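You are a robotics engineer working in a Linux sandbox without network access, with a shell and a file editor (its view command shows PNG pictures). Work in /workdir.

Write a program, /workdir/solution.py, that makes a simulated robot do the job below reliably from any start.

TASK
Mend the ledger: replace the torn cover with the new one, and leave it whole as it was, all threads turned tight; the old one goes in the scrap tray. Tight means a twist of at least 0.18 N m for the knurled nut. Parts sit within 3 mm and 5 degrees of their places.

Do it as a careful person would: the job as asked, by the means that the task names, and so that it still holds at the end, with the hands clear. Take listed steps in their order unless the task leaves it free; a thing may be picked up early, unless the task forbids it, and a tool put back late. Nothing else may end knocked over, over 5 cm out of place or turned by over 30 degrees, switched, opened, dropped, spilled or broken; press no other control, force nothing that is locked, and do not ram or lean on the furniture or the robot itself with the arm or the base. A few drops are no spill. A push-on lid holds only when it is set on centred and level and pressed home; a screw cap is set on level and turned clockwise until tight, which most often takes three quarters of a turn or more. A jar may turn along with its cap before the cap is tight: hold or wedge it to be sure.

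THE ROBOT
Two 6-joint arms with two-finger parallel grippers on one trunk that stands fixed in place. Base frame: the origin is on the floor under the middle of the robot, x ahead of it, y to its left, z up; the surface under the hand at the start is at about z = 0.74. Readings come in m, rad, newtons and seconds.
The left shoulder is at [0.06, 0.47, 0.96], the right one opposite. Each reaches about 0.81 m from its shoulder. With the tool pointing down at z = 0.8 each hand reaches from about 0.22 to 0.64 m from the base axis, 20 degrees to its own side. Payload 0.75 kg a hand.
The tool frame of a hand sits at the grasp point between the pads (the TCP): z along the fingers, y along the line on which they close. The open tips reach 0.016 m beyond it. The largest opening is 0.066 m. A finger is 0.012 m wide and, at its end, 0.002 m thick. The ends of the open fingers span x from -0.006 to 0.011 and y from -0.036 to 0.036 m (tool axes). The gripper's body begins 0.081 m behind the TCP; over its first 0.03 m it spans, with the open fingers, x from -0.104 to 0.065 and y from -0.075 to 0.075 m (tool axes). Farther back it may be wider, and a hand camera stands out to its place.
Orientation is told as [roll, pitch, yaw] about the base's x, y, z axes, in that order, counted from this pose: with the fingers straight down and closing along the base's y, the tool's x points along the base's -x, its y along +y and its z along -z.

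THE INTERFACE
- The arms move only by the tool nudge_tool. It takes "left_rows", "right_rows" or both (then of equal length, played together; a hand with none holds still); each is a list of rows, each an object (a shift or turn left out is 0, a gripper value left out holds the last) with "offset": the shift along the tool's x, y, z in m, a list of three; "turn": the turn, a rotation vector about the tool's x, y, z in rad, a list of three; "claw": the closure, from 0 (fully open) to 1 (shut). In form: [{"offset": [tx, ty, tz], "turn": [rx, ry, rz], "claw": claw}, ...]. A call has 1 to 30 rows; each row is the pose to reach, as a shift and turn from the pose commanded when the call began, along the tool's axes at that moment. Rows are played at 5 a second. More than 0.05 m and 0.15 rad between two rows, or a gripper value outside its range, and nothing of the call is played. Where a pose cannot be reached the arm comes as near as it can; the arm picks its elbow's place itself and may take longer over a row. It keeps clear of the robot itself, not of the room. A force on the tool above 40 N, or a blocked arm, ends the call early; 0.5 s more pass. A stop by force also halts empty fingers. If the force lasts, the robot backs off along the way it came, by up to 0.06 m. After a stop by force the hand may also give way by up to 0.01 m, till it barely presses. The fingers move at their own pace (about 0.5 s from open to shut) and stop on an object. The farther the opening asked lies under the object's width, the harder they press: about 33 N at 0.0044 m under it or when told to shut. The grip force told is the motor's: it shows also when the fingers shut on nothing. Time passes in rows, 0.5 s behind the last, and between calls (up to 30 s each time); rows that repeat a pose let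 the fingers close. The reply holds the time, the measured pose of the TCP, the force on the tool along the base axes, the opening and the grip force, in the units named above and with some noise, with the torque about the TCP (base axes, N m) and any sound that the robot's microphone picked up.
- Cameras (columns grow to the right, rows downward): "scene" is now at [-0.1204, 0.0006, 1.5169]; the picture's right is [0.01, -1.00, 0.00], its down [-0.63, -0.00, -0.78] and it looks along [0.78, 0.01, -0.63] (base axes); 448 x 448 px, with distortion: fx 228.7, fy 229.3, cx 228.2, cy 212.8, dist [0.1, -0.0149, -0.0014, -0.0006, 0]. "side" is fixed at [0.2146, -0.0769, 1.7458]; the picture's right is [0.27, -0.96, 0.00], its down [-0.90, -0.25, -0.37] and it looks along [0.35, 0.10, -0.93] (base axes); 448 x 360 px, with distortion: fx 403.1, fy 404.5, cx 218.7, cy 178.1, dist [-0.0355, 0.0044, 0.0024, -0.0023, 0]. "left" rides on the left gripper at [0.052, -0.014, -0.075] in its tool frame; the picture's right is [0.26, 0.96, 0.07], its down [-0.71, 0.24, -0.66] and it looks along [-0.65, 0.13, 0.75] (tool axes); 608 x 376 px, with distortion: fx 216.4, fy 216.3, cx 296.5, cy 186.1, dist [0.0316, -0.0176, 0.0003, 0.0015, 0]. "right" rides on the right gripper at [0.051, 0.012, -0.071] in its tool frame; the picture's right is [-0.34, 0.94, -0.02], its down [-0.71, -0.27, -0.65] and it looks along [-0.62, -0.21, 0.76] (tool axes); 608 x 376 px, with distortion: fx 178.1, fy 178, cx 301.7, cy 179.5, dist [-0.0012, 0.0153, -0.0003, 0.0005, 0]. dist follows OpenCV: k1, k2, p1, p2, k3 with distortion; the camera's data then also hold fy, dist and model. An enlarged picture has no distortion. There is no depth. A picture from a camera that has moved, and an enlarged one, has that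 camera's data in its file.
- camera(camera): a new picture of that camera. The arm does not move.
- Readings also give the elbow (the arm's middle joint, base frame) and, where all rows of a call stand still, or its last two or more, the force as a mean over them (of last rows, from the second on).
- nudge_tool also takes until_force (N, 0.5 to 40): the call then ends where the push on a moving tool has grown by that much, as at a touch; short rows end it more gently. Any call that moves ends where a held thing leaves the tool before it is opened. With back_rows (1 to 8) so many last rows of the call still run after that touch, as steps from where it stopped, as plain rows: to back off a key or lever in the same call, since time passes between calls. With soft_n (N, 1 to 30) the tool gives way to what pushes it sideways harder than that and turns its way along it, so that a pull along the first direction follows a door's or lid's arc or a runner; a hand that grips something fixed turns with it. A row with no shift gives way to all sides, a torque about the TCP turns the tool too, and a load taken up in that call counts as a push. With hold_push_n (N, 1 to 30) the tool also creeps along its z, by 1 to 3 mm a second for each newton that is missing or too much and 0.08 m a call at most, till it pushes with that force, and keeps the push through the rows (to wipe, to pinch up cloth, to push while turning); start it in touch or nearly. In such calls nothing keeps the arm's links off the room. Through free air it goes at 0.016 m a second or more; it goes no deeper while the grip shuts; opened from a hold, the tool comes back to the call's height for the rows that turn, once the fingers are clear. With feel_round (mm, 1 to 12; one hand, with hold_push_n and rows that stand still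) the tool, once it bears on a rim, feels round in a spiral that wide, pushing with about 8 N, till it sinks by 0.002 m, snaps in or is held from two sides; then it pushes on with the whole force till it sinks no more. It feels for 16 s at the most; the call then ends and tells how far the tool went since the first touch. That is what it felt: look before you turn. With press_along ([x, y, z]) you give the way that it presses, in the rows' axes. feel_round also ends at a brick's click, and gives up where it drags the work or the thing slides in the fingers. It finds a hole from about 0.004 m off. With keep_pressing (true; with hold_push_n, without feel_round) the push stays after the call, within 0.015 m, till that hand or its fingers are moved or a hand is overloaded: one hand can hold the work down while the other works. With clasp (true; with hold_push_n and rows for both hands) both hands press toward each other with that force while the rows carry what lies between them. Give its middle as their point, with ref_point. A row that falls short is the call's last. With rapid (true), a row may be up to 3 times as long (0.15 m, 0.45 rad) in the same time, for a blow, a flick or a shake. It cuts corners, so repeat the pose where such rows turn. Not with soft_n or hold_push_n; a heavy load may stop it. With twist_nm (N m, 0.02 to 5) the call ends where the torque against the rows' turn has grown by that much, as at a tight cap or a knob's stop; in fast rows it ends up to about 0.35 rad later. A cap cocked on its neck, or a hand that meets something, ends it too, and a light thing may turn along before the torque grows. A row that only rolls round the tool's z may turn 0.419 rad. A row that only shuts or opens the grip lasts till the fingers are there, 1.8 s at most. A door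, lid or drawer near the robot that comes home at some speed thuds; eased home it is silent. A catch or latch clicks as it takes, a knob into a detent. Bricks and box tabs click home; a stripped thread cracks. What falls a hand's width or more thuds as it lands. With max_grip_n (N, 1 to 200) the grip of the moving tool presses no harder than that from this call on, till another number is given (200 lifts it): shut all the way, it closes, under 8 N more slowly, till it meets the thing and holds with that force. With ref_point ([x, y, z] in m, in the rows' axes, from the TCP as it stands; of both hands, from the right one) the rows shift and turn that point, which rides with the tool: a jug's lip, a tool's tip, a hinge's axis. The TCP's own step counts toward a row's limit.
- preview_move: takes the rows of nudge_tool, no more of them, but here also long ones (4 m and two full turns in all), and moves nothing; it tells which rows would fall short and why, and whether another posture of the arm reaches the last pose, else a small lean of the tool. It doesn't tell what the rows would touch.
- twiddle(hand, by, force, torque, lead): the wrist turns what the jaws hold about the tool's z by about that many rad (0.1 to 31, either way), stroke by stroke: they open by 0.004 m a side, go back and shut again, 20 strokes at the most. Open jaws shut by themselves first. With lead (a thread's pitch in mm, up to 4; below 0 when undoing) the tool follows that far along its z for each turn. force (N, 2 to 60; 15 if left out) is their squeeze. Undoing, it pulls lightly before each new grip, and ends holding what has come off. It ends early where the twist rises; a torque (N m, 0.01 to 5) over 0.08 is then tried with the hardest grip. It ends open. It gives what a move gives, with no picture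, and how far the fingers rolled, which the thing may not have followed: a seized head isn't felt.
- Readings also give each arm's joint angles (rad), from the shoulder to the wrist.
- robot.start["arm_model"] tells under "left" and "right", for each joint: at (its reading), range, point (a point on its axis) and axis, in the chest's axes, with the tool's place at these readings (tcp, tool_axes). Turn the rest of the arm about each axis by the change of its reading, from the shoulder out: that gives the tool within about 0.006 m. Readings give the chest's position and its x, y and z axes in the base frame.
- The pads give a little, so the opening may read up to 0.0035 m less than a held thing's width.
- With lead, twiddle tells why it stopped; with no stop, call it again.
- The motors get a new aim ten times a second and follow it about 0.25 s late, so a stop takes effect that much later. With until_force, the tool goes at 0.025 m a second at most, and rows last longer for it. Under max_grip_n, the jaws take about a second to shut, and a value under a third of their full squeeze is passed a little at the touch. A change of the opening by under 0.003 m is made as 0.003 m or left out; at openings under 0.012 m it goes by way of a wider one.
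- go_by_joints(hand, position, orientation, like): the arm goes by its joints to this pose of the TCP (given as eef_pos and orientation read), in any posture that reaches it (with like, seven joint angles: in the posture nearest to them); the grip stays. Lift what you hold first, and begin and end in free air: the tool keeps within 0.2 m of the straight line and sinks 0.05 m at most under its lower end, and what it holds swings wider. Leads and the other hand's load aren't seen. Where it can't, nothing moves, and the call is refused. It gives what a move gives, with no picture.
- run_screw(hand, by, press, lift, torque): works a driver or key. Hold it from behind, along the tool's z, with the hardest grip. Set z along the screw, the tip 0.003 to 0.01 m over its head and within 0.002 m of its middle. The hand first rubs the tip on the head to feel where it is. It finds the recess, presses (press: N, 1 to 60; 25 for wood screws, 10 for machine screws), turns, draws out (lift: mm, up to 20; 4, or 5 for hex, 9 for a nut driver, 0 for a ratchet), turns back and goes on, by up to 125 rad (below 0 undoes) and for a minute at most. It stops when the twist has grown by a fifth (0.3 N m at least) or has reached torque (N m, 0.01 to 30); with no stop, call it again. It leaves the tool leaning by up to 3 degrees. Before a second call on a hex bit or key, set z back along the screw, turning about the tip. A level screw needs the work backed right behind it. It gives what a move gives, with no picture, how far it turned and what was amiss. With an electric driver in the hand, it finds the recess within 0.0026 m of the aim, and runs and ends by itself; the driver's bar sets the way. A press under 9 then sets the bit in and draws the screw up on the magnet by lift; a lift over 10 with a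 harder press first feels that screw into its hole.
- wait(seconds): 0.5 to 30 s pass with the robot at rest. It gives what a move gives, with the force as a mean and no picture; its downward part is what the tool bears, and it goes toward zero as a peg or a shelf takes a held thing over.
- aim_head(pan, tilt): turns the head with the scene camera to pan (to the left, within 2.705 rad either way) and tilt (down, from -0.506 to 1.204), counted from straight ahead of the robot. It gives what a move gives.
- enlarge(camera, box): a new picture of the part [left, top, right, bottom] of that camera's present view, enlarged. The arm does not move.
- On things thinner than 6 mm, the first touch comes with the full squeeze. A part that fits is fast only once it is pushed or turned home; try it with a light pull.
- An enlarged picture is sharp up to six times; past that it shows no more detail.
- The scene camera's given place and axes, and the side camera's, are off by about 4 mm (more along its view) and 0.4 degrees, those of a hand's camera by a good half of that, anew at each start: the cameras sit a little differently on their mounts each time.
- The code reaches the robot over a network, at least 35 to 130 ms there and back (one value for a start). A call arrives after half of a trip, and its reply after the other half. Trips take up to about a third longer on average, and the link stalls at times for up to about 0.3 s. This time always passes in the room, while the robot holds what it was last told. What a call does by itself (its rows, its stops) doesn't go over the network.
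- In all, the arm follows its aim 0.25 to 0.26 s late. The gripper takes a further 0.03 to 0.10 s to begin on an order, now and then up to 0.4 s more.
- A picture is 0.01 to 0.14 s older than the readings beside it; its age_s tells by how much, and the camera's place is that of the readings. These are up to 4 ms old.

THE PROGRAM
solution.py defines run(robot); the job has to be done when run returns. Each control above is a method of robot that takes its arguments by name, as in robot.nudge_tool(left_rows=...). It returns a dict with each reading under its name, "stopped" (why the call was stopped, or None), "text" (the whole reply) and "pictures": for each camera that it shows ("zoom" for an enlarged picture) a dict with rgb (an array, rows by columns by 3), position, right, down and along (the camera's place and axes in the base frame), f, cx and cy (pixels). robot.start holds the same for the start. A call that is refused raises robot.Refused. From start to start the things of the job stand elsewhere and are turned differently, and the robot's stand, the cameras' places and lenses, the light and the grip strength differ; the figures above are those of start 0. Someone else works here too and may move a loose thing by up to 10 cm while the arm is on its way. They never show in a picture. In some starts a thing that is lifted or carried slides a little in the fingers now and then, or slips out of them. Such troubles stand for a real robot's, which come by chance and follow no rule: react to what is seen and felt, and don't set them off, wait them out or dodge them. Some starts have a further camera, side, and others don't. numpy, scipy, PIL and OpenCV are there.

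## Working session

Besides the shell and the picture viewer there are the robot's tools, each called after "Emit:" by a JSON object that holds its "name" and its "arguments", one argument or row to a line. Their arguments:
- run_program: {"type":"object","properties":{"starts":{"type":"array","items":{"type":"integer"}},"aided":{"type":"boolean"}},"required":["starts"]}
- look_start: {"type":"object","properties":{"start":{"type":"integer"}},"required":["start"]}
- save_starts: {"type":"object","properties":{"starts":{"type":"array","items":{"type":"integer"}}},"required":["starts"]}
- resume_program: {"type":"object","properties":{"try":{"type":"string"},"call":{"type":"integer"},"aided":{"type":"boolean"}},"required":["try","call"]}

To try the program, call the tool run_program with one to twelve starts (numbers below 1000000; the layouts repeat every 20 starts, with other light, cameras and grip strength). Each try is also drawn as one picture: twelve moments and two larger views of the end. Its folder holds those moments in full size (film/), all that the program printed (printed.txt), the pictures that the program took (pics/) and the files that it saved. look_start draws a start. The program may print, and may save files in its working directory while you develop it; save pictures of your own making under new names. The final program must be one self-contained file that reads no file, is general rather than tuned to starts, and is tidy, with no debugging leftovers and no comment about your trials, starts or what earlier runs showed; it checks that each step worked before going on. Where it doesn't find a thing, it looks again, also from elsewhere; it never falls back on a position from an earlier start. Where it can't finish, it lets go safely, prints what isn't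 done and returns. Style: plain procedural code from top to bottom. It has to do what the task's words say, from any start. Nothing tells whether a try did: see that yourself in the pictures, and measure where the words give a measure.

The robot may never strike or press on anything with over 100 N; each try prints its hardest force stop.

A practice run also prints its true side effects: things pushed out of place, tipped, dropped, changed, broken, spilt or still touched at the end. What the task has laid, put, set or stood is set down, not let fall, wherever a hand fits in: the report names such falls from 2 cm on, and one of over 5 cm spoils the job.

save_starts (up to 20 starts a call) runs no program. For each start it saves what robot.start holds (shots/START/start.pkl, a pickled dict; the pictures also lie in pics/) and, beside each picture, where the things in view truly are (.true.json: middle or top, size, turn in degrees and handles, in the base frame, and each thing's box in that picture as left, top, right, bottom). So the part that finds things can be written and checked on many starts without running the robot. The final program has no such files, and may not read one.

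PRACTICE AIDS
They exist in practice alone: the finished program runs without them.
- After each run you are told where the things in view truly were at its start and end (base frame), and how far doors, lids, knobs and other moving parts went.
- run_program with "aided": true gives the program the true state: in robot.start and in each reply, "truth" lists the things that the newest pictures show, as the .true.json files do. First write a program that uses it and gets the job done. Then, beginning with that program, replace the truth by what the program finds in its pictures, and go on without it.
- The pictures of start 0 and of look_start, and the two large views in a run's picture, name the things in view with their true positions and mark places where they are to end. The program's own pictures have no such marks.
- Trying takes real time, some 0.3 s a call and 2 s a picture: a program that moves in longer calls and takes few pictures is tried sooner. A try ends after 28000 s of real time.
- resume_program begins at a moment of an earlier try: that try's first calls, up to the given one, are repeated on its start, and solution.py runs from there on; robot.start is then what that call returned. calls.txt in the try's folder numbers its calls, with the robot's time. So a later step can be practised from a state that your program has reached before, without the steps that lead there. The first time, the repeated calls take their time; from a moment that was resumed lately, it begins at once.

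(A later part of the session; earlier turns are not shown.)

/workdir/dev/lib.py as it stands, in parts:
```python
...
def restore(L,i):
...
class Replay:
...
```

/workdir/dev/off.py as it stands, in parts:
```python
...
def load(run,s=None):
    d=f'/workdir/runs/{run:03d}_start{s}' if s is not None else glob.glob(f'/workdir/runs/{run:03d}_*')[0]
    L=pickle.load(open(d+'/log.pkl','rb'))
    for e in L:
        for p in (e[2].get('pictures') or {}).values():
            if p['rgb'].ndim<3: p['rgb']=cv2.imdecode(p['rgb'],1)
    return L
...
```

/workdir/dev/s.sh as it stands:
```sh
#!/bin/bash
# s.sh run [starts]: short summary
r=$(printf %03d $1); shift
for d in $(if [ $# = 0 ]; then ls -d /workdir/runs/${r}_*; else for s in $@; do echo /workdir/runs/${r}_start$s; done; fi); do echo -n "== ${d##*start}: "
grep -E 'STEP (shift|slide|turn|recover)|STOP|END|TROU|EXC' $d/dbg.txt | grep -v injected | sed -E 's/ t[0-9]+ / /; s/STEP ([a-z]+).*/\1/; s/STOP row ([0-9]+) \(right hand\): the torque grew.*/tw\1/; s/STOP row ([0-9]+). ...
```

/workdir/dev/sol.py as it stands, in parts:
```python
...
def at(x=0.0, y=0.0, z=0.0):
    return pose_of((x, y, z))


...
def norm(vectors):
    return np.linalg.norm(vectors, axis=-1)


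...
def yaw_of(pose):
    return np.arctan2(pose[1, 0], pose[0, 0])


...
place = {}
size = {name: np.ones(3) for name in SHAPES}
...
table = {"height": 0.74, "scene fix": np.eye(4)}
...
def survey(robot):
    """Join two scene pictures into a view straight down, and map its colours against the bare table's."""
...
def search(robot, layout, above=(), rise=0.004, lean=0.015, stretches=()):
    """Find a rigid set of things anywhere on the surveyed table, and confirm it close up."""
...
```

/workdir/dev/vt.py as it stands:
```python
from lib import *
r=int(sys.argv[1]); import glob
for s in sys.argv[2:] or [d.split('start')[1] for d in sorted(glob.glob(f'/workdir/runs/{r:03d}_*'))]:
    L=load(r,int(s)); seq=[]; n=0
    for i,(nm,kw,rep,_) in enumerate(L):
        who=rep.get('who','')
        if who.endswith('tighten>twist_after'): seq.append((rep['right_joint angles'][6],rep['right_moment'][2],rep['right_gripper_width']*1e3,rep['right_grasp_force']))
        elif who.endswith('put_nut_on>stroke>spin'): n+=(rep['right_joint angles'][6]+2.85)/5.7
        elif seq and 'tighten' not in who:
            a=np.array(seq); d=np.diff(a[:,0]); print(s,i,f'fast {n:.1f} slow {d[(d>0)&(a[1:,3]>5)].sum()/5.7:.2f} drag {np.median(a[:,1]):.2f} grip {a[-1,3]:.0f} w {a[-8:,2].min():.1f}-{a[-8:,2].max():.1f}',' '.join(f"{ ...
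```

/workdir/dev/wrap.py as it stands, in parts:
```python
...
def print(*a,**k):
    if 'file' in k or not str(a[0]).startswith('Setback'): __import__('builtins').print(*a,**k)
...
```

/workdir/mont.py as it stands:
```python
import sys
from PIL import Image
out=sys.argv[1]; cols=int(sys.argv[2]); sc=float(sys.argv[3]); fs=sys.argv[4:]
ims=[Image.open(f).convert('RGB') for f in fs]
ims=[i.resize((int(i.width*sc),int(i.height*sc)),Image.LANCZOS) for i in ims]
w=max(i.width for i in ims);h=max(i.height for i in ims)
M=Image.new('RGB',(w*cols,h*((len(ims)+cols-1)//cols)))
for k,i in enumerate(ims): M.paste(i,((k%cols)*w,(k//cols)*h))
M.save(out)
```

Emit:
{"name": "run_program", "arguments": {
  "starts": [44,45,46,47,48,49,50,51],
  "aided": true
}}

```text
start 44: the program ran to its end; ended at 1216 s after 847 calls; force stops 0; side effects: none; picture: runs/043_start44/film.png
truly, at the start (base frame, m): back board middle [0.414, -0.066, 0.775], turned -82.0 degrees; page section middle [0.415, -0.067, 0.756], turned -82.0 degrees; page section middle [0.415, -0.067, 0.765], turned -82.0 degrees; new cover middle [0.452, -0.14, 0.751], turned -73.0 degrees; knurled nut middle [0.362, -0.135, 0.803], turned -74.0 degrees; knurled nut middle [0.483, -0.119, 0.803], turned -148.0 degrees; torn cover middle [0.414, -0.066, 0.786], turned -82.0 degrees; scrap tray top [0.434, 0.426, 0.748], turned -62.0 degrees; scrap tray middle [0.434, 0.426, 0.762], turned -62.0 degrees
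truly, at the end (base frame, m): back board middle [0.418, -0.065, 0.771], turned -82.0 degrees; page section middle [0.417, -0.066, 0.752], turned -82.0 degrees; page section middle [0.417, -0.066, 0.761], turned -82.0 degrees; page section middle [0.417, -0.066, 0.77], turned -82.0 degrees; new cover middle [0.417, -0.065, 0.782], turned -82.0 degrees; knurled nut middle [0.365, -0.135, 0.797], turned 148.0 degrees; knurled nut middle [0.486, -0.119, 0.797], turned 72.0 degrees; torn cover middle [0.436, 0.419, 0.756], turned 119.0 degrees; scrap tray top [0.434, 0.426, 0.748], turned -62.0 degrees; guide card middle [0.32, 0.692, 0.795], turned -84.0 degrees; guide card middle [0.316, 0.726, 0.795], turned -84.0 degrees; scrap tray middle [0.434, 0.426, 0.762], turned -62.0 degrees; guide card middle [0.313, 0.761, 0.795], turned -84.0 degrees; grooved shelf middle [0.469, -0.602, 0.764], turned -82.0 degrees; guide card middle [0.309, 0.795, 0.795], turned -84.0 degrees; guide stand middle [0.309, 0.797, 0.756], turned -84.0 degrees

start 45: the program ran to its end; ended at 1215 s after 869 calls; force stops 0; side effects: none; picture: runs/043_start45/film.png
truly, at the start (base frame, m): back board middle [0.462, -0.11, 0.765], turned -84.0 degrees; page section middle [0.462, -0.111, 0.744], turned -84.0 degrees; page section middle [0.462, -0.111, 0.754], turned -84.0 degrees; page section middle [0.462, -0.111, 0.763], turned -84.0 degrees; new cover middle [0.495, -0.151, 0.74], turned -89.0 degrees; knurled nut middle [0.405, -0.181, 0.794], turned 179.0 degrees; knurled nut middle [0.533, -0.168, 0.792], turned -84.0 degrees; torn cover middle [0.462, -0.11, 0.776], turned -84.0 degrees; scrap tray top [0.462, 0.22, 0.736], turned -72.0 degrees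; scrap tray middle [0.462, 0.22, 0.75], turned -72.0 degrees; partition middle [0.673, -0.598, 0.813], turned -84.0 degrees; partition middle [0.718, -0.594, 0.813], turned -84.0 degrees
truly, at the end (base frame, m): back board middle [0.464, -0.112, 0.761], turned -84.0 degrees; page section middle [0.465, -0.114, 0.74], turned -84.0 degrees; page section middle [0.465, -0.114, 0.75], turned -84.0 degrees; page section middle [0.465, -0.114, 0.759], turned -84.0 degrees; new cover middle [0.465, -0.111, 0.772], turned -84.0 degrees; knurled nut middle [0.407, -0.183, 0.788], turned 153.0 degrees; knurled nut middle [0.534, -0.17, 0.788], turned -130.0 degrees; torn cover middle [0.461, 0.216, 0.744], turned 109.0 degrees; scrap tray top [0.462, 0.22, 0.736], turned -72.0 degrees; guide card middle [0.355, 0.624, 0.786], turned -84.0 degrees; guide card middle [0.352, 0.661, 0.786], turned -84.0 degrees; guide card middle [0.348, 0.698, 0.786], turned -84.0 degrees; guide card middle [0.344, 0.735, 0.786], turned -84.0 degrees; guide card middle [0.341, 0.772, 0.786], turned -84.0 degrees; guide stand middle [0.344, 0.736, 0.745], turned -84.0 degrees; guide card middle [0.337, 0.808, 0.786], turned -84.0 degrees

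start 46: the program ran to its end; ended at 1261 s after 912 calls; force stops 0; side effects: none; picture: runs/043_start46/film.png
truly, at the start (base frame, m): back board middle [0.437, -0.03, 0.778], turned -74.0 degrees; page section middle [0.438, -0.032, 0.758], turned -74.0 degrees; page section middle [0.438, -0.032, 0.767], turned -74.0 degrees; new cover middle [0.434, -0.175, 0.755], turned -75.0 degrees; knurled nut middle [0.395, -0.107, 0.807], turned -34.0 degrees; knurled nut middle [0.514, -0.073, 0.806], turned 74.0 degrees; torn cover middle [0.437, -0.03, 0.789], turned -74.0 degrees; scrap tray top [0.567, 0.321, 0.751], turned -100.0 degrees; scrap tray middle [0.567, 0.321, 0.764], turned -100.0 degrees
truly, at the end (base frame, m): back board middle [0.438, -0.031, 0.776], turned -74.0 degrees; page section middle [0.438, -0.032, 0.756], turned -74.0 degrees; page section middle [0.438, -0.032, 0.765], turned -74.0 degrees; page section middle [0.438, -0.032, 0.774], turned -74.0 degrees; new cover middle [0.438, -0.031, 0.786], turned -74.0 degrees; knurled nut middle [0.396, -0.109, 0.802], turned -73.0 degrees; knurled nut middle [0.515, -0.074, 0.802], turned -13.0 degrees; torn cover middle [0.569, 0.314, 0.759], turned 81.0 degrees; scrap tray top [0.567, 0.321, 0.751], turned -100.0 degrees; guide card middle [0.445, 0.643, 0.804], turned -95.0 degrees; guide card middle [0.448, 0.682, 0.804], turned -95.0 degrees; partition middle [0.527, -0.61, 0.829], turned -95.0 degrees; grooved shelf middle [0.352, -0.702, 0.768], turned -102.0 degrees; guide card middle [0.451, 0.721, 0.804], turned -95.0 degrees; partition middle [0.572, -0.615, 0.829], turned -95.0 degrees; guide card middle [0.455, 0.759, 0.804], turned -95.0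 degrees

start 47: the program ran to its end; ended at 1220 s after 867 calls; force stops 0; side effects: none; picture: runs/043_start47/film.png
truly, at the start (base frame, m): back board middle [0.436, -0.129, 0.759], turned -78.0 degrees; page section middle [0.437, -0.131, 0.739], turned -78.0 degrees; page section middle [0.437, -0.131, 0.748], turned -78.0 degrees; page section middle [0.437, -0.131, 0.757], turned -78.0 degrees; new cover middle [0.456, -0.306, 0.738], turned -81.0 degrees; knurled nut middle [0.387, -0.206, 0.787], turned -146.0 degrees; knurled nut middle [0.512, -0.179, 0.786], turned 20.0 degrees; torn cover middle [0.436, -0.129, 0.77], turned -78.0 degrees; scrap tray top [0.489, 0.216, 0.734], turned -89.0 degrees; scrap tray middle [0.489, 0.216, 0.746], turned -89.0 degrees; leaflet middle [0.782, -0.236, 0.863], turned -91.0 degrees
truly, at the end (base frame, m): back board middle [0.435, -0.135, 0.759], turned -81.0 degrees; page section middle [0.434, -0.137, 0.739], turned -81.0 degrees; page section middle [0.434, -0.137, 0.748], turned -81.0 degrees; page section middle [0.434, -0.137, 0.757], turned -81.0 degrees; new cover middle [0.434, -0.136, 0.77], turned -81.0 degrees; knurled nut middle [0.381, -0.209, 0.786], turned -152.0 degrees; knurled nut middle [0.508, -0.19, 0.786], turned -137.0 degrees; torn cover middle [0.491, 0.203, 0.742], turned 91.0 degrees; scrap tray top [0.489, 0.216, 0.734], turned -89.0 degrees; guide card middle [0.419, 0.542, 0.786], turned -93.0 degrees; guide card middle [0.416, 0.504, 0.786], turned -93.0 degrees; guide card middle [0.414, 0.466, 0.786], turned -93.0 degrees; guide card middle [0.421, 0.579, 0.786], turned -93.0 degrees; guide card middle [0.423, 0.617, 0.786], turned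 -93.0 degrees; guide card middle [0.426, 0.655, 0.786], turned -93.0 degrees; guide stand middle [0.421, 0.579, 0.744], turned -93.0 degrees

start 48: the program ran to its end; ended at 1121 s after 822 calls; force stops 0; side effects: none; picture: runs/043_start48/film.png
truly, at the start (base frame, m): back board middle [0.427, -0.06, 0.763], turned -82.0 degrees; page section middle [0.428, -0.062, 0.743], turned -82.0 degrees; page section middle [0.428, -0.062, 0.752], turned -82.0 degrees; page section middle [0.428, -0.061, 0.761], turned -82.0 degrees; new cover middle [0.532, -0.136, 0.739], turned -73.0 degrees; knurled nut middle [0.372, -0.134, 0.793], turned -82.0 degrees; knurled nut middle [0.502, -0.115, 0.794], turned 54.0 degrees; torn cover middle [0.427, -0.059, 0.775], turned -82.0 degrees; scrap tray top [0.417, 0.276, 0.734], turned -77.0 degrees; scrap tray middle [0.417, 0.276, 0.746], turned -77.0 degrees; partition middle [0.573, -0.565, 0.812], turned -87.0 degrees; partition middle [0.618, -0.561, 0.812], turned -87.0 degrees
truly, at the end (base frame, m): back board middle [0.432, -0.064, 0.76], turned -82.0 degrees; page section middle [0.432, -0.065, 0.739], turned -82.0 degrees; page section middle [0.432, -0.065, 0.748], turned -82.0 degrees; page section middle [0.432, -0.065, 0.758], turned -82.0 degrees; new cover middle [0.432, -0.064, 0.771], turned -82.0 degrees; knurled nut middle [0.376, -0.139, 0.787], turned 94.0 degrees; knurled nut middle [0.505, -0.121, 0.787], turned -123.0 degrees; torn cover middle [0.42, 0.264, 0.742], turned 104.0 degrees; scrap tray top [0.417, 0.276, 0.734], turned -77.0 degrees; guide card middle [0.306, 0.67, 0.783], turned -87.0 degrees; guide card middle [0.303, 0.706, 0.783], turned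 -87.0 degrees; grooved shelf middle [0.416, -0.647, 0.751], turned -87.0 degrees; guide card middle [0.301, 0.742, 0.783], turned -87.0 degrees; partition middle [0.573, -0.565, 0.812], turned -87.0 degrees; guide card middle [0.299, 0.777, 0.783], turned -87.0 degrees; partition middle [0.618, -0.561, 0.812], turned -87.0 degrees

start 49: the program ran to its end; ended at 1349 s after 974 calls; force stops 0; side effects: none; picture: runs/043_start49/film.png
truly, at the start (base frame, m): back board middle [0.47, -0.127, 0.763], turned -96.0 degrees; page section middle [0.47, -0.128, 0.744], turned -96.0 degrees; page section middle [0.47, -0.128, 0.753], turned -96.0 degrees; page section middle [0.47, -0.128, 0.761], turned -96.0 degrees; new cover middle [0.444, -0.33, 0.743], turned -79.0 degrees; knurled nut middle [0.403, -0.183, 0.789], turned -96.0 degrees; knurled nut middle [0.525, -0.195, 0.789], turned -96.0 degrees; torn cover middle [0.47, -0.127, 0.774], turned -96.0 degrees; scrap tray top [0.535, 0.224, 0.739], turned -70.0 degrees; scrap tray middle [0.535, 0.224, 0.752], turned -70.0 degrees
truly, at the end (base frame, m): back board middle [0.462, -0.135, 0.763], turned -98.0 degrees; page section middle [0.462, -0.136, 0.744], turned -98.0 degrees; page section middle [0.462, -0.136, 0.753], turned -98.0 degrees; page section middle [0.463, -0.136, 0.761], turned -98.0 degrees; new cover middle [0.462, -0.135, 0.774], turned -98.0 degrees; knurled nut middle [0.393, -0.188, 0.789], turned 116.0 degrees; knurled nut middle [0.514, -0.206, 0.789], turned 124.0 degrees; torn cover middle [0.535, 0.219, 0.747], turned 110.0 degrees; scrap tray top [0.535, 0.224, 0.739], turned -70.0 degrees; guide card middle [0.412, 0.599, 0.793],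 turned -89.0 degrees; guide card middle [0.412, 0.638, 0.793], turned -89.0 degrees; guide card middle [0.411, 0.677, 0.793], turned -89.0 degrees; guide card middle [0.41, 0.716, 0.793], turned -89.0 degrees; guide card middle [0.41, 0.755, 0.793], turned -89.0 degrees; guide stand middle [0.41, 0.716, 0.749], turned -89.0 degrees; grooved shelf middle [0.45, -0.713, 0.754], turned -98.0 degrees

start 50: the program ran to its end; ended at 1257 s after 856 calls; force stops 0; side effects: none; picture: runs/043_start50/film.png
truly, at the start (base frame, m): back board middle [0.497, -0.111, 0.767], turned -98.0 degrees; page section middle [0.497, -0.112, 0.748], turned -98.0 degrees; page section middle [0.497, -0.112, 0.757], turned -98.0 degrees; page section middle [0.497, -0.112, 0.765], turned -98.0 degrees; new cover middle [0.476, -0.186, 0.744], turned -111.0 degrees; knurled nut middle [0.429, -0.163, 0.793], turned 135.0 degrees; knurled nut middle [0.548, -0.179, 0.794], turned 121.0 degrees; torn cover middle [0.497, -0.111, 0.777], turned -98.0 degrees; scrap tray top [0.547, 0.135, 0.74], turned 172.0 degrees; scrap tray middle [0.547, 0.135, 0.755], turned 172.0 degrees
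truly, at the end (base frame, m): back board middle [0.498, -0.112, 0.763], turned -98.0 degrees; page section middle [0.497, -0.113, 0.744], turned -98.0 degrees; page section middle [0.497, -0.113, 0.753], turned -98.0 degrees; page section middle [0.498, -0.113, 0.761], turned -98.0 degrees; new cover middle [0.498, -0.111, 0.773], turned -98.0 degrees; knurled nut middle [0.43, -0.164, 0.788], turned -72.0 degrees; knurled nut middle [0.548, -0.18, 0.788], turned -123.0 degrees; torn cover middle [0.54, 0.143, 0.748], turned -8.0 degrees; scrap tray top [0.547, 0.135, 0.74], turned 172.0 degrees; guide card middle [0.357, 0.678, 0.79], turned -87.0 degrees; guide card middle [0.355, 0.715, 0.79], turned -87.0 degrees; guide card middle [0.352, 0.751, 0.79], turned -87.0 degrees; grooved shelf middle [0.464, -0.637, 0.755], turned -87.0 degrees; guide card middle [0.35, 0.788, 0.79], turned -87.0 degrees; guide stand middle [0.35, 0.789, 0.749], turned -87.0 degrees; partition middle [0.619, -0.55, 0.82], turned -87.0 degrees

start 51: the program ran to its end; ended at 1233 s after 907 calls; force stops 0; side effects: none; picture: runs/043_start51/film.png
truly, at the start (base frame, m): back board middle [0.452, 0.029, 0.775], turned -85.0 degrees; page section middle [0.452, 0.027, 0.754], turned -85.0 degrees; page section middle [0.452, 0.027, 0.764], turned -85.0 degrees; page section middle [0.452, 0.027, 0.773], turned -85.0 degrees; new cover middle [0.461, -0.142, 0.754], turned -85.0 degrees; knurled nut middle [0.392, -0.043, 0.805], turned 179.0 degrees; knurled nut middle [0.523, -0.032, 0.803], turned -85.0 degrees; torn cover middle [0.452, 0.029, 0.787], turned -85.0 degrees; scrap tray top [0.553, 0.345, 0.75], turned -81.0 degrees; scrap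 tray middle [0.553, 0.345, 0.764], turned -81.0 degrees; guide card middle [0.407, 0.589, 0.795], turned -94.0 degrees
truly, at the end (base frame, m): back board middle [0.406, -0.008, 0.775], turned -109.0 degrees; page section middle [0.405, -0.009, 0.754], turned -110.0 degrees; page section middle [0.405, -0.009, 0.764], turned -110.0 degrees; page section middle [0.405, -0.009, 0.774], turned -110.0 degrees; new cover middle [0.43, -0.219, 0.754], turned -100.0 degrees; knurled nut middle [0.319, -0.347, 0.753], turned 68.0 degrees; knurled nut middle [0.438, -0.358, 0.753], turned 150.0 degrees; torn cover middle [0.511, 0.321, 0.758], turned 101.0 degrees; scrap tray top [0.52, 0.341, 0.75], turned -79.0 degrees; scrap tray middle [0.52, 0.341, 0.764], turned -79.0 degrees; guide card middle [0.407, 0.589, 0.795], turned -94.0 degrees; guide card middle [0.409, 0.622, 0.795], turned -94.0 degrees; guide card middle [0.412, 0.656, 0.795], turned -94.0 degrees; guide card middle [0.414, 0.69, 0.795], turned -94.0 degrees; guide stand middle [0.414, 0.691, 0.758], turned -94.0 degrees; guide card middle [0.417, 0.724, 0.795], turned -94.0 degrees
Not done: scrapping the torn cover, fitting the new cover, screwing the first nut tight, screwing the second nut tight, putting the ledger back in its place
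```

```bash
cd /workdir/dev && ./s.sh 43 | cut -c1-900; python vt.py 43; grep -n "STEP scrap\|TROUBLE" ../runs/043_start51/dbg.txt | head -8
```

```text
== 44: 95 slide|120 slide|822 shift|847 END real 1254 cpu 52|
== 45: 90 shift|116 slide|140 slide|163 shift|843 shift|869 END real 1251 cpu 69|
== 46: 90 slide|114 shift|428 T:pick_nut>reach_nut>see_brass|440 recover|886 shift|912 END real 1302 cpu 60|
== 47: 447 tw19|867 END real 1280 cpu 41|
== 48: 90 slide|119 slide|438 lost7|438 T:move_over>glide>note_command|449 recover|796 shift|822 END real 1182 cpu 80|
== 49: 367 TROUBLE the new cover sticks on the posts attempt>fit_new_cover>lower_new_cover|474 tw18|974 END real 1400 cpu 63|
== 50: 93 slide|116 shift|647 tw9|831 shift|856 END real 1292 cpu 63|
== 51: 90 slide|113 shift|123 lost9|123 T:shift_ledger>glide>note_command|136 shift|632 lost6|632 T:lift_cover>glide>note_command|655 T:take_cover>grip>check_grip|677 T:take_cover>grip>check_grip|907 END real 1090 cpu 133|
44 607 fast 4.0 slow 2.53 drag 0.12 grip 33 w 25.0-25.0 +7 +11 +10 +6 +10 +14 +19 +18 +26 34 32 36 37 42
44 812 fast 4.0 slow 2.55 drag 0.12 grip 33 w 25.0-25.0 +7 +9 +7 +12 +7 +10 +13 +28 24 25 30 34 45 45
45 642 fast 4.0 slow 2.21 drag 0.16 grip 32 w 26.3-26.3 15 22 16 21 +19 +22 +11 +13 +17 +23 +25 +34 48 41
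45 833 fast 4.0 slow 2.23 drag 0.14 grip 32 w 26.3-26.3 17 15 21 +19 +18 +18 +14 +15 +11 +22 +30 36 52 53
46 655 fast 4.0 slow 2.30 drag 0.14 grip 33 w 25.5-25.5 23 16 16 28 17 21 33 21 22 27 32 35 39 41
46 876 fast 4.0 slow 2.28 drag 0.15 grip 33 w 25.5-25.5 +14 +15 +20 +17 +21 +19 +28 20 23 17 +21 +35 50 52
47 657 fast 1.9 slow 4.27 drag 0.14 grip 31 w 26.4-26.8 +10 +19 +8 +14 +10 +17 +25 35 30 20 39 32 40 40
47 851 fast 4.0 slow 2.11 drag 0.14 grip 33 w 26.0-26.4 14 13 17 18 17 19 +21 +22 +22 +32 37 34 50 50
48 625 fast 4.0 slow 1.51 drag 0.14 grip 29 w 27.3-27.7 +11 +9 +9 +10 +4 +11 +11 +19 +27 38 40 32 24 33
48 786 fast 4.0 slow 1.53 drag 0.15 grip 29 w 26.9-26.9 +16 +12 +13 +9 +15 +12 +26 21 24 32 31 38 43 47
49 753 fast 0.8 slow 5.70 drag 0.13 grip 33 w 25.2-25.2 +22 9 21 13 18 19 16 25 18 33 28 28 47 39
49 960 fast 4.0 slow 2.51 drag 0.13 grip 33 w 25.2-25.2 +6 +7 +6 +13 +10 +9 +5 +11 +6 +12 +30 38 33 40
50 584 fast 4.0 slow 1.65 drag 0.14 grip 33 w 24.4-25.0 +8 +13 +11 +10 +15 +16 +22 +33 30 37 27 23 37 47
50 821 fast 2.3 slow 3.37 drag 0.16 grip 33 w 25.0-25.0 +16 +11 +12 +13 +21 +19 +10 +13 +18 +19 +33 51 40 37
73:123 t146 TROUBLE the right hand was stopped: stopped in row 9 (right hand): the held thing left the tool; the commanded pose is now the measured one attempt>make_room>shift_ledger>glide>note_command
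218:327 t473 STEP scrap_torn_cover
239:379 t549 STEP scrap_torn_cover
258:415 t596 STEP scrap_torn_cover
283:451 t645 STEP scrap_torn_cover
326:491 t697 STEP scrap_torn_cover
369:531 t748 STEP scrap_torn_cover
412:571 t801 STEP scrap_torn_cover
```

```bash
cd /workdir/dev && sed -n 218,326p ../runs/043_start51/dbg.txt | awk '{k=$1" "$4; if(k!=p && last!="") print last; p=k; last=$0} END{print last}' | cut -c1-130; cat v.py | head -20
```

```text
327 t473 STEP scrap_torn_cover
334 t478   fit tray 0.77 197 d [ 0.1 -0.   0. ] [ 0.  0. -0.] -> [536.6 339.6 739.7] 9.4 0.0
335 t478   fit torn 0.86 173 d [ 0.3  0.1 -0.3] [ 0.1 -0.2 -0. ] -> [382.6 -73.3 776.6] -19.2 0.5
340 t486   fit torn 0.68 99 d [ 1.6  0.7 -2.5] [ 0.1 -0.5 -0.3] -> [384.  -73.2 774.3] -19.5 0.4
346 t497   fit torn 0.88 99 d [ 0.2  0.3 -1.1] [0.3 0.6 0.4] -> [382.7 -75.1 807.6] -19.4 1.2
349 t500   fit torn 0.85 99 d [ 0.5 -0.3 -0.4] [ 0.  -0.1  0.2] -> [381.8 -77.8 820.7] -19.6 0.6
352 t507   fit torn 0.85 99 d [ 0.4  0.5 -0.6] [0.1 0.3 0.2] -> [477.2  -1.5 826.6] 90.7 0.8
357 t513   fit torn 0.75 99 d [-2.7  1.2 -3.8] [-0.1 -0.2 -0.6] -> [476.2  -4.4 822.8] 90.1 0.5
368 t528   fit torn 0.85 99 d [-0.  -0.  -1.2] [-0.   0.2  0. ] -> [476.4  -3.5 820.8] 89.9 0.4
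371 t535   fit tray 0.73 99 d [-0.5 -0.5 -0. ] [ 0. -0. -0.] -> [536.2 339.  739.6] 9.4 0.0
373 t537   fit torn 0.94 99 d [ 0.1  0.4 -0.1] [ 0.2 -0.1 -0.1] -> [512.7 283.5 818.3] -170.3 0.7
379 t549 STEP scrap_torn_cover
387 t555   fit tray 0.91 95 d [ 0.1 -0.   0. ] [0. 0. 0.] -> [528.8 338.3 739.6] 9.8 0.0
388 t555   fit torn 0.79 136 d [0.1 0.  0.1] [ 0. -0.  0.] -> [528.9 390.7 744.7] -170.2 0.4
393 t562   fit torn 0.63 99 d [-0.3 -0.2  5. ] [-0.6 -0.8  0.3] -> [529.2 391.  746.4] -170.0 1.0
399 t573   fit torn 0.75 99 d [-0.8 -0.5 -3.2] [-1.   0.9 -0.8] -> [527.2 391.9 779.1] -170.8 2.0
402 t577   fit torn 0.78 99 d [ 0.  -0.1 -0.5] [0.2 0.1 0.1] -> [525.6 390.9 821.4] -171.0 0.8
404 t578   fit torn 0.77 99 d [-0.1 -0.1 -0.1] [-0.   0.1 -0. ] -> [525.7 390.9 821.2] -171.0 0.6
407 t582   fit tray 0.71 99 d [ 3.5 -2.1  0. ] [-0.  -0.  -0.6] -> [532.6 336.9 739.6] 9.2 0.0
409 t584   fit torn 0.84 99 d [ 0.4 -0.2  0.9] [ 0.1 -0.4  0. ] -> [508.4 278.7 821.5] -170.1 0.5
415 t596 STEP scrap_torn_cover
423 t602   fit tray 0.55 158 d [ 0.2 -0.   0. ] [0. 0. 0.] -> [533.4 336.2 739.6] 9.8 0.0
424 t602   fit tray 0.80 107 d [-0. -0.  0.] [0. 0. 0.] -> [560.8 343.4 741.3] 9.8 0.0
425 t602   fit torn 0.73 199 d [0.2 0.1 0.2] [-0. -0.  0.] -> [519.5 388.5 749.6] -170.3 1.0
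430 t611   fit torn 0.68 99 d [-2.  -1.2  6.7] [ 0.4  0.3 -0.2] -> [521.3 390.  748.1] -170.5 0.5
435 t621   fit torn 0.67 99 d [-4.6  0.8 -4.3] [-0.6 -0.4 -0.3] -> [523.8 390.2 779.7] -170.8 0.7
438 t626   fit torn 0.69 99 d [-1.6 -0.5 -1.8] [0.9 0.7 0.5] -> [522.9 390.1 820.9] -170.4 0.7
440 t628   fit torn 0.75 99 d [ 0.1 -0.1 -0. ] [ 0. -0.  0.] -> [523.  390.1 820.8] -170.3 0.7
443 t632   fit tray 0.62 99 d [-30.3  -2.1  -0.5] [-0.1 -0.2  0.1] -> [531.3 336.2 740.9] 9.9 0.2
445 t634   fit torn 0.88 99 d [0.4 0.1 1. ] [-0.3 -0.4 -0.1] -> [537.8 283.2 822.5] -170.4 1.0
451 t645 STEP scrap_torn_cover
459 t651   fit tray 0.63 103 d [-0.  0.  0.] [ 0.  0. -0.] -> [527.  337.9 740.9] 10.2 0.0
460 t651   fit tray 0.79 106 d [0. 0. 0.] [ 0.  0. -0.] -> [557.  343.1 741.3] 10.2 0.0
461 t651   fit torn 0.67 195 d [-0. -0. -0.] [-0. -0.  0.] -> [521.8 389.  745. ] -169.7 0.7
462 t651   fit torn 0.70 191 d [0.1 0.  0.2] [-0.  -0.1  0. ] -> [522. 389. 745.] -169.7 0.8
463 t651   fit torn 0.69 193 d [-0.3 -0.1 -0.3] [-0.  0.  0.] -> [522.1 389.1 744.7] -169.7 0.7
464 t651   fit torn 0.38 208 d [0.5 0.2 0.5] [ 0.1 -0.1  0. ] -> [565.4 376.1 702.4] -170.7 2.8
469 t664   fit torn 0.71 99 d [ 1.4 -0.   5.5] [-0.9 -0.4 -0.1] -> [520.6 388.7 746.8] -169.8 1.0
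475 t674   fit torn 0.79 99 d [-3.7  0.1 -3.7] [-0.5  0.5 -0.4] -> [520.9 389.8 779.9] -170.1 1.5
478 t678   fit torn 0.74 99 d [ 0.1  0.4 -0.3] [0.8 0.2 0. ] -> [517.5 388.6 821.6] -170.2 1.0
480 t680   fit torn 0.76 99 d [-0.1  0.  -0.1] [ 0.1  0.  -0. ] -> [517.6 388.6 821.5] -170.2 1.0
483 t684   fit tray 0.60 99 d [-30.2  -3.   -0.1] [-0.1 -0.1 -0.1] -> [527.7 334.8 741.3] 10.1 0.2
485 t686   fit torn 0.88 99 d [ 0.6 -0.4  0.5] [-0.2 -0.4  0.1] -> [534.6 284.  823.3] -169.7 1.0
491 t697 STEP scrap_torn_cover
# v.py run start first last : print calls
from lib import *
r,s,a,b=map(int,sys.argv[1:5]); L=load(r,s); pat=sys.argv[5] if len(sys.argv)>5 else ''
import re
last={}
for i in range(a,min(b+1,len(L))):
    n,kw,rep,_=L[i]
    if n=='old': continue
    restore(L,i); who=rep.get('who','')
    h='left' if 'left_rows' in kw or kw.get('hand')=='left' else 'right'
    if n in('nudge_tool','go_by_joints') and re.search(pat,who):
        H=hand_pose(h)
        print(i,'>'.join(who.split('>')[-2:]),h[0],(H[:3,3]*1e3).round(1),'F',np.round(rep[h+'_ft_force']).astype(int),'Mz',rep[h+'_moment'][2],'w',round(rep[h+'_gripper_width']*1e3,1),'STOP' if rep['stopped'] else '')
    k=0; out=[]
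    for t in rep.get('truth') or []:
        if t['name'] in('back board','new cover','torn cover','knurled nut') or (t['name']=='scrap tray' and 'top' in t):
            c=np.r_[np.array(t.get('centre',t.get('top')))*1e3,0 if 'nut' in t['name'] else t['yaw'],t.get('tilt') or 0]
            if not any(abs(c-o).max()<2.5 for o in last.get(t['name'],[])):
                last[t['name']]=(last.get(t['name'],[])+[c])[-3 if 'nut' in t['name'] else -1:]; out.append(f"{t['name'][:4]} {c.round().astype(int)}")
    if out: print('   ',i,'TRUE',*out)
```

```bash
cd /workdir/dev && python v.py 43 51 0 470 'touch_down.*xx|lay_in_tray>(touch|let)' | tail -42; grep "cal left" -A1 ../runs/043_start51/dbg.txt; cat > t16.py <<'E'
from lib import *
import os
for d in sorted(glob.glob('/workdir/runs/04[23]_*')+glob.glob('/workdir/runs/03[14]_*')):
    r,s=int(d.split('/')[-1][:3]),int(d.split('start')[1]); L=load(r,s)
    i=max(i for i,e in enumerate(L) if 'ready_left' in e[2].get('who',''))
    j=min(i for i,e in enumerate(L) if 'ready_left>calibrate' in e[2].get('who',''))
    t=[t for t in L[0][2]['truth'] if t['name']=='scrap tray' and 'top' in t][0]; t2=[t for t in L[0][2]['truth'] if t['name']=='scrap tray' and 'centre' in t][0]
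    restore(L,j-1); s0=size['tray'][:2]*(274,218); restore(L,i)
    print(r,s,t['size'],t2['size'],'scene',s0.round(),'cal',(size['tray'][:2]*(274,218)).round(),((place['tray'][:3,3]-t['top'])*1e3).round(1),round((np.degrees(yaw_of(place['tray']))-t['yaw'])%180-90,1))
E
python t16.py; cd ../runs/043_start51/fits; python /workdir/mont.py /workdir/pics/a.png 3 1 0334_tray.jpg 0371_tray.jpg 0387_tray.jpg 0388_torn.jpg 0424_tray.jpg 0443_tray.jpg
```

```text
    297 TRUE knur [447 -93 809   0   0]
    298 TRUE knur [ 319 -347  753    0    0]
    309 TRUE knur [447 -92 817   0   2]
    311 TRUE knur [448 -93 837   0   2]
    313 TRUE knur [ 437 -358  770    0    2]
    314 TRUE knur [ 319 -347  753    0    0] knur [ 436 -359  756    0    2]
    315 TRUE knur [ 437 -358  753    0    0]
    344 TRUE torn [ 405  -10  819 -109    1]
    347 TRUE torn [ 404  -12  833 -110    1]
    350 TRUE torn [410   0 840   0   1]
    369 TRUE torn [524 219 832  99   1]
    374 TRUE torn [534 327 796  99   1]
375 touch_down>glide l [455.8 377.7 774.3] F [-2  0  4] Mz 0.03 w 34.7 
    375 TRUE torn [541 326 764 100   3]
376 touch_down>creep l [453.6 378.4 765.1] F [-3  0  9] Mz -0.03 w 34.7 
    376 TRUE torn [540 327 758 100   0] scra [550 344 750 -80   0]
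377 touch_down>creep l [455.6 378.3 765.1] F [-5  1 15] Mz 0.07 w 34.7 
378 lay_in_tray>touch_down l [455.8 378.  765.4] F [-1  1  0] Mz 0.06 w 34.7 
379 let_go>set_opening l [456.  377.8 765.4] F [ 2 -1 -1] Mz 0.04 w 41.6 
    397 TRUE torn [539 329 794  99   1]
    400 TRUE torn [536 328 838  99   2]
    405 TRUE torn [520 216 838 100   2]
    410 TRUE torn [533 327 803  99   1]
411 touch_down>glide l [486.3 382.5 788.2] F [-9  1 28] Mz -0.04 w 34.7 
    411 TRUE torn [537 326 774 100   8]
412 touch_down>creep l [486.4 383.2 765.9] F [-1  0  3] Mz 0.08 w 34.7 
    412 TRUE torn [538 327 759 100   1]
413 touch_down>creep l [486.3 383.3 765.5] F [-4  2  7] Mz -0.16 w 34.7 
414 lay_in_tray>touch_down l [486.3 383.4 765.5] F [-1  0  0] Mz 0.01 w 34.7 
415 let_go>set_opening l [486.2 384.  765.6] F [-1  0 -1] Mz -0.05 w 41.6 
    433 TRUE torn [536 328 793 100   1] scra [547 344 750 -80   0]
    436 TRUE torn [534 327 836 100   1]
    441 TRUE torn [549 220 837 100   1]
    446 TRUE torn [531 327 799 100   1]
447 touch_down>glide l [479.7 381.4 791.6] F [-8  2 28] Mz 0.02 w 34.7 
    447 TRUE torn [536 326 774 100   8]
448 touch_down>creep l [477.8 380.6 769.1] F [-1  0  2] Mz 0.02 w 34.7 
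    448 TRUE torn [535 326 759 100   0]
449 touch_down>creep l [477.4 380.5 768.6] F [-2  0  8] Mz 0.09 w 34.7 
450 lay_in_tray>touch_down l [476.9 380.8 768.8] F [-2  1 -2] Mz -0.06 w 34.7 
    450 TRUE scra [544 344 750 -80   0]
451 let_go>set_opening l [477.5 380.9 768.8] F [ 3  0 -2] Mz -0.02 w 41.6 
81 t85 cal left [0.65 0.71 0.81 0.63 0.87 0.51 0.77 0.87 0.86 0.62 0.83] [0.14 0.09 0.28 0.2  0.4  0.29 0.15 0.12 0.22 0.33 0.36] 
     [-0.1 -0.7 -0.8 -0.1 -0.1  0.1  0.2  0.  -0.4  0.2  0.3 -2.   0.3 -0.   1.3  1.5 -0.8 -0.7  0.3 -0.2] 1.0597
81 t85 cal left [0.72 0.73 0.73 0.5  0.85 0.85 0.81 0.91 0.96 0.62 0.79] [0.15 0.12 0.38 0.25 0.09 0.22 0.12 0.14 0.26 0.19 0.3 ] 
     [-0.1 -0.4 -1.   0.2  0.   0.  -0.  -0.3 -0.3  0.1  0.4 -2.1  0.4 -0.4  1.4  1.5 -0.8 -0.8  0.1 -0.5] 1.0597
31 10 [0.207, 0.263] [0.212, 0.268, 0.038] scene [262. 207.] cal [263. 207.] [ 1.  -7.4 -4.5] -0.2
31 11 [0.213, 0.266] [0.219, 0.271, 0.037] scene [265. 213.] cal [264. 213.] [  3.9  -2.3 -10.2] 0.5
31 13 [0.231, 0.29] [0.237, 0.296, 0.033] scene [288. 229.] cal [289. 231.] [  3.   -3.9 -11. ] 0.4
31 14 [0.201, 0.258] [0.207, 0.263, 0.035] scene [257. 201.] cal [259. 201.] [  9.4  -4.2 -19.9] -0.0
31 2 [0.205, 0.268] [0.21, 0.274, 0.036] scene [269. 206.] cal [267. 204.] [  6.7   0.5 -15.9] -0.3
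31 7 [0.211, 0.282] [0.217, 0.288, 0.032] scene [278. 210.] cal [280. 209.] [-18.9  10.   -0.1] 0.4
31 8 [0.206, 0.265] [0.212, 0.271, 0.032] scene [263. 205.] cal [263. 205.] [-8.6 -1.5 -1.6] 0.0
31 9 [0.225, 0.255] [0.231, 0.261, 0.034] scene [254. 223.] cal [255. 225.] [ 2.6  2.4 -2.3] -0.1
34 14 [0.201, 0.258] [0.207, 0.263, 0.035] scene [257. 201.] cal [258. 202.] [  9.7  -4.3 -20. ] -0.1
34 15 [0.225, 0.276] [0.231, 0.282, 0.036] scene [276. 223.] cal [276. 225.] [ 5.9  0.9 -0. ] 0.3
34 16 [0.227, 0.26] [0.233, 0.266, 0.037] scene [260. 227.] cal [260. 226.] [  5.5   4.8 -13.8] 0.5
34 17 [0.206, 0.271] [0.212, 0.277, 0.036] scene [270. 205.] cal [270. 206.] [ 8.9 -6.1 -2.4] -0.4
34 18 [0.221, 0.294] [0.228, 0.3, 0.035] scene [293. 221.] cal [293. 221.] [-4.3  3.1 -2.2] -0.5
34 19 [0.228, 0.268] [0.234, 0.274, 0.033] scene [265. 226.] cal [268. 227.] [ -9.9   5.5 -17.8] 0.9
34 4 [0.212, 0.272] [0.218, 0.278, 0.038] scene [277. 215.] cal [272. 212.] [  8.5   6.7 -11.1] 0.5
34 5 [0.222, 0.276] [0.229, 0.282, 0.037] scene [277. 223.] cal [277. 223.] [-2.3 -3.4  0.2] 0.2
42 41 [0.23, 0.289] [0.237, 0.296, 0.034] scene [289. 231.] cal [287. 229.] [  5.3   4.2 -18. ] -0.1
42 42 [0.205, 0.268] [0.21, 0.274, 0.036] scene [273. 207.] cal [268. 204.] [ 12.3   4.6 -14.8] -0.2
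43 44 [0.212, 0.272] [0.218, 0.278, 0.038] scene [277. 216.] cal [273. 213.] [ 10.6   0.3 -10.3] 0.6
43 45 [0.222, 0.276] [0.229, 0.282, 0.037] scene [276. 223.] cal [277. 222.] [-8.9 -3.  -0.6] 0.0
43 46 [0.217, 0.279] [0.223, 0.285, 0.033] scene [276. 214.] cal [279. 217.] [  8.3  -7.8 -18.4] 0.2
43 47 [0.211, 0.282] [0.217, 0.288, 0.032] scene [280. 209.] cal [280. 210.] [-10.8   2.    1.1] -0.0
43 48 [0.206, 0.265] [0.212, 0.271, 0.032] scene [262. 206.] cal [264. 205.] [-12.9  11.1  -3.7] 0.3
43 49 [0.225, 0.255] [0.231, 0.261, 0.034] scene [256. 224.] cal [255. 225.] [ 6.9  0.4 -3.8] -0.3
43 50 [0.207, 0.263] [0.212, 0.268, 0.038] scene [263. 208.] cal [262. 206.] [ 5.2 -0.1 -4.2] -0.1
43 51 [0.213, 0.266] [0.219, 0.271, 0.037] scene [226. 212.] cal [234. 213.] [-16.7  -6.4 -10.3] 0.5
```

View /workdir/pics/a.png

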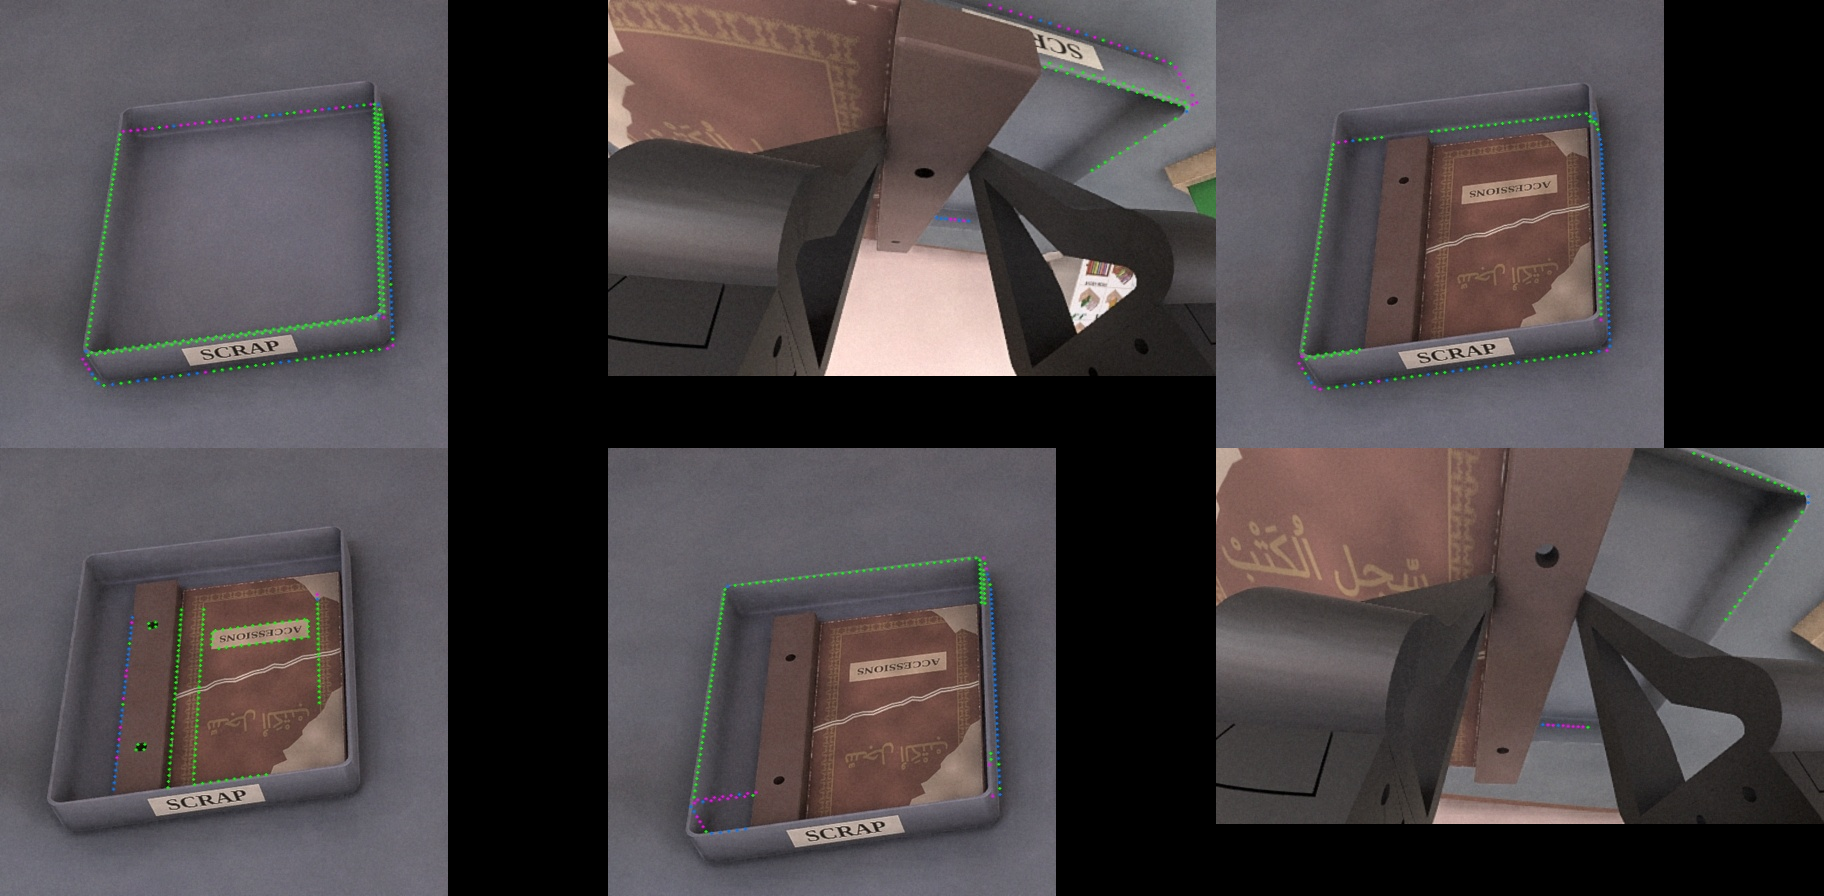

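```bash
cd /workdir/dev && cat > t17.py <<'E'
from lib import *
r,s=map(int,sys.argv[1:3]); L=load(r,s)
i=min(i for i,e in enumerate(L) if e[0]=='camera' and 'ready_left>overview>survey' in e[2].get('who',''))
restore(L,i-1); R=Replay(L,i); survey(R); f0=sol.fit
def f(v,n,w,p,st=0.):
    r=f0(v,n,w,p,st); P=r[0]['tray']
    if r[1]>.45: print('map' if v[0] is table['view'] else 'close',round(r[1],2),round(r[2]),(P[:3,3]*1e3).round(),(norm(P[:3,:2].T)*(274,218)).round())
    return r
sol.fit=f
search(R,{'tray':at()},book+['new'],rise=0,lean=0,stretches=[(.04,0,0),(0,.04,0)]); print(size['tray']*(274,218,1))
E
python t17.py 43 51; cat t5.py
```

```text
map 0.9 37 [549. 339. 741.] [264. 216.]
map 0.93 36 [530. 335. 741.] [226. 217.]
map 0.73 22 [793. -67. 741.] [283. 236.]
map 0.73 22 [793. -67. 741.] [283. 236.]
map 0.47 21 [ 794. -121.  741.] [249. 235.]
map 0.47 15 [338. 700. 741.] [263. 226.]
map 0.48 15 [331. 694. 741.] [266. 225.]
map 0.64 22 [793. -55. 741.] [285. 236.]
map 0.59 22 [793. -56. 741.] [287. 236.]
map 0.53 15 [ 795. -231.  741.] [269. 232.]
map 0.53 15 [ 795. -231.  741.] [269. 232.]
map 0.54 16 [362. 679. 741.] [265. 213.]
map 0.89 37 [549. 339. 741.] [264. 216.]
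map 0.89 37 [549. 339. 741.] [264. 216.]
map 0.72 23 [804. -81. 741.] [310. 256.]
map 0.73 23 [804. -82. 741.] [314. 256.]
close 0.95 199 [530. 338. 741.] [226. 212.]
close 0.95 199 [530. 338. 741.] [226. 212.]
close 0.95 199 [530. 338. 741.] [226. 212.]
close 0.95 199 [530. 338. 741.] [226. 212.]
close 0.95 199 [530. 338. 741.] [226. 212.]
close 0.95 199 [530. 338. 741.] [226. 212.]
[225.8331 212.4248   1.    ]
from lib import *
BOOK=book
class Fake:
    def __init__(s,P): s.P=P; s.next=0
    def camera(s,camera): return {'pictures':{'scene':s.P[0][2]}}
    def enlarge(s,camera,box): s.n+=1; return {'pictures':{'zoom':s.P[s.next or s.n][2]}}
ims=[]
for s in [int(a) for a in sys.argv[1:]] or list(range(20))+[22,25]:
    L=load(4 if s<10 else 9,s); P=pics(L); T=true_places(L[P[0][0]][2]['truth']); S0=dict(size)
    for n in size: size[n]=np.ones(3)
    place.clear(); r=Fake(P); r.n=0; survey(r); o=f'{s}'; t=time.time()
    for k,n in((3,'torn'),(4,'new'),(5,'tray')):
        r.next=k; r.n=0
        if k==3: v=search(r,{n:on_ledger(n) for n in BOOK},rise=0,stretches=[(.04,)*3]); size['new']=size['torn']
        if k==4: v=search(r,{'new':at()},BOOK,lean=0)
        if k==5: v=search(r,{'tray':at()},BOOK+['new'],0,0,[(.04,0,0),(0,.04,0)])
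        if v: d=inv(T[n])@place[n]; o+=f' | {r.n} {(d[:3,3]*1e3).round(0)} {np.degrees(turn_of(d)[2]).round(1)}'
        else: o+=' | FAIL'; place.update({m:T[m] for m in (BOOK if k==3 else [n])})
    y=cv2.blur(table["map"]@np.float32([0,1,-1]),(3,3)); st=cv2.connectedComponentsWithStats(cv2.morphologyEx(np.uint8(y>.55),cv2.MORPH_OPEN,np.ones((3,3)))); o+=str([(int(a[4]),round(float(y[st[1]==k].max()),1)) for k,a in enumerate(st[2]) if k and table["top"][int(st[3][k][1]),int(st[3][k][0])]]); table["map"][st[1]>0]=(1,-1,1)
    ims.append((table['map']*150+128+(table['bare']&table['top'])[...,None]*np.array([0,60,0])-60*(table['top']==0)[...,None])[::-1,::-1])
    print(o,round(time.time()-t))
mont(ims[:20],4)
```

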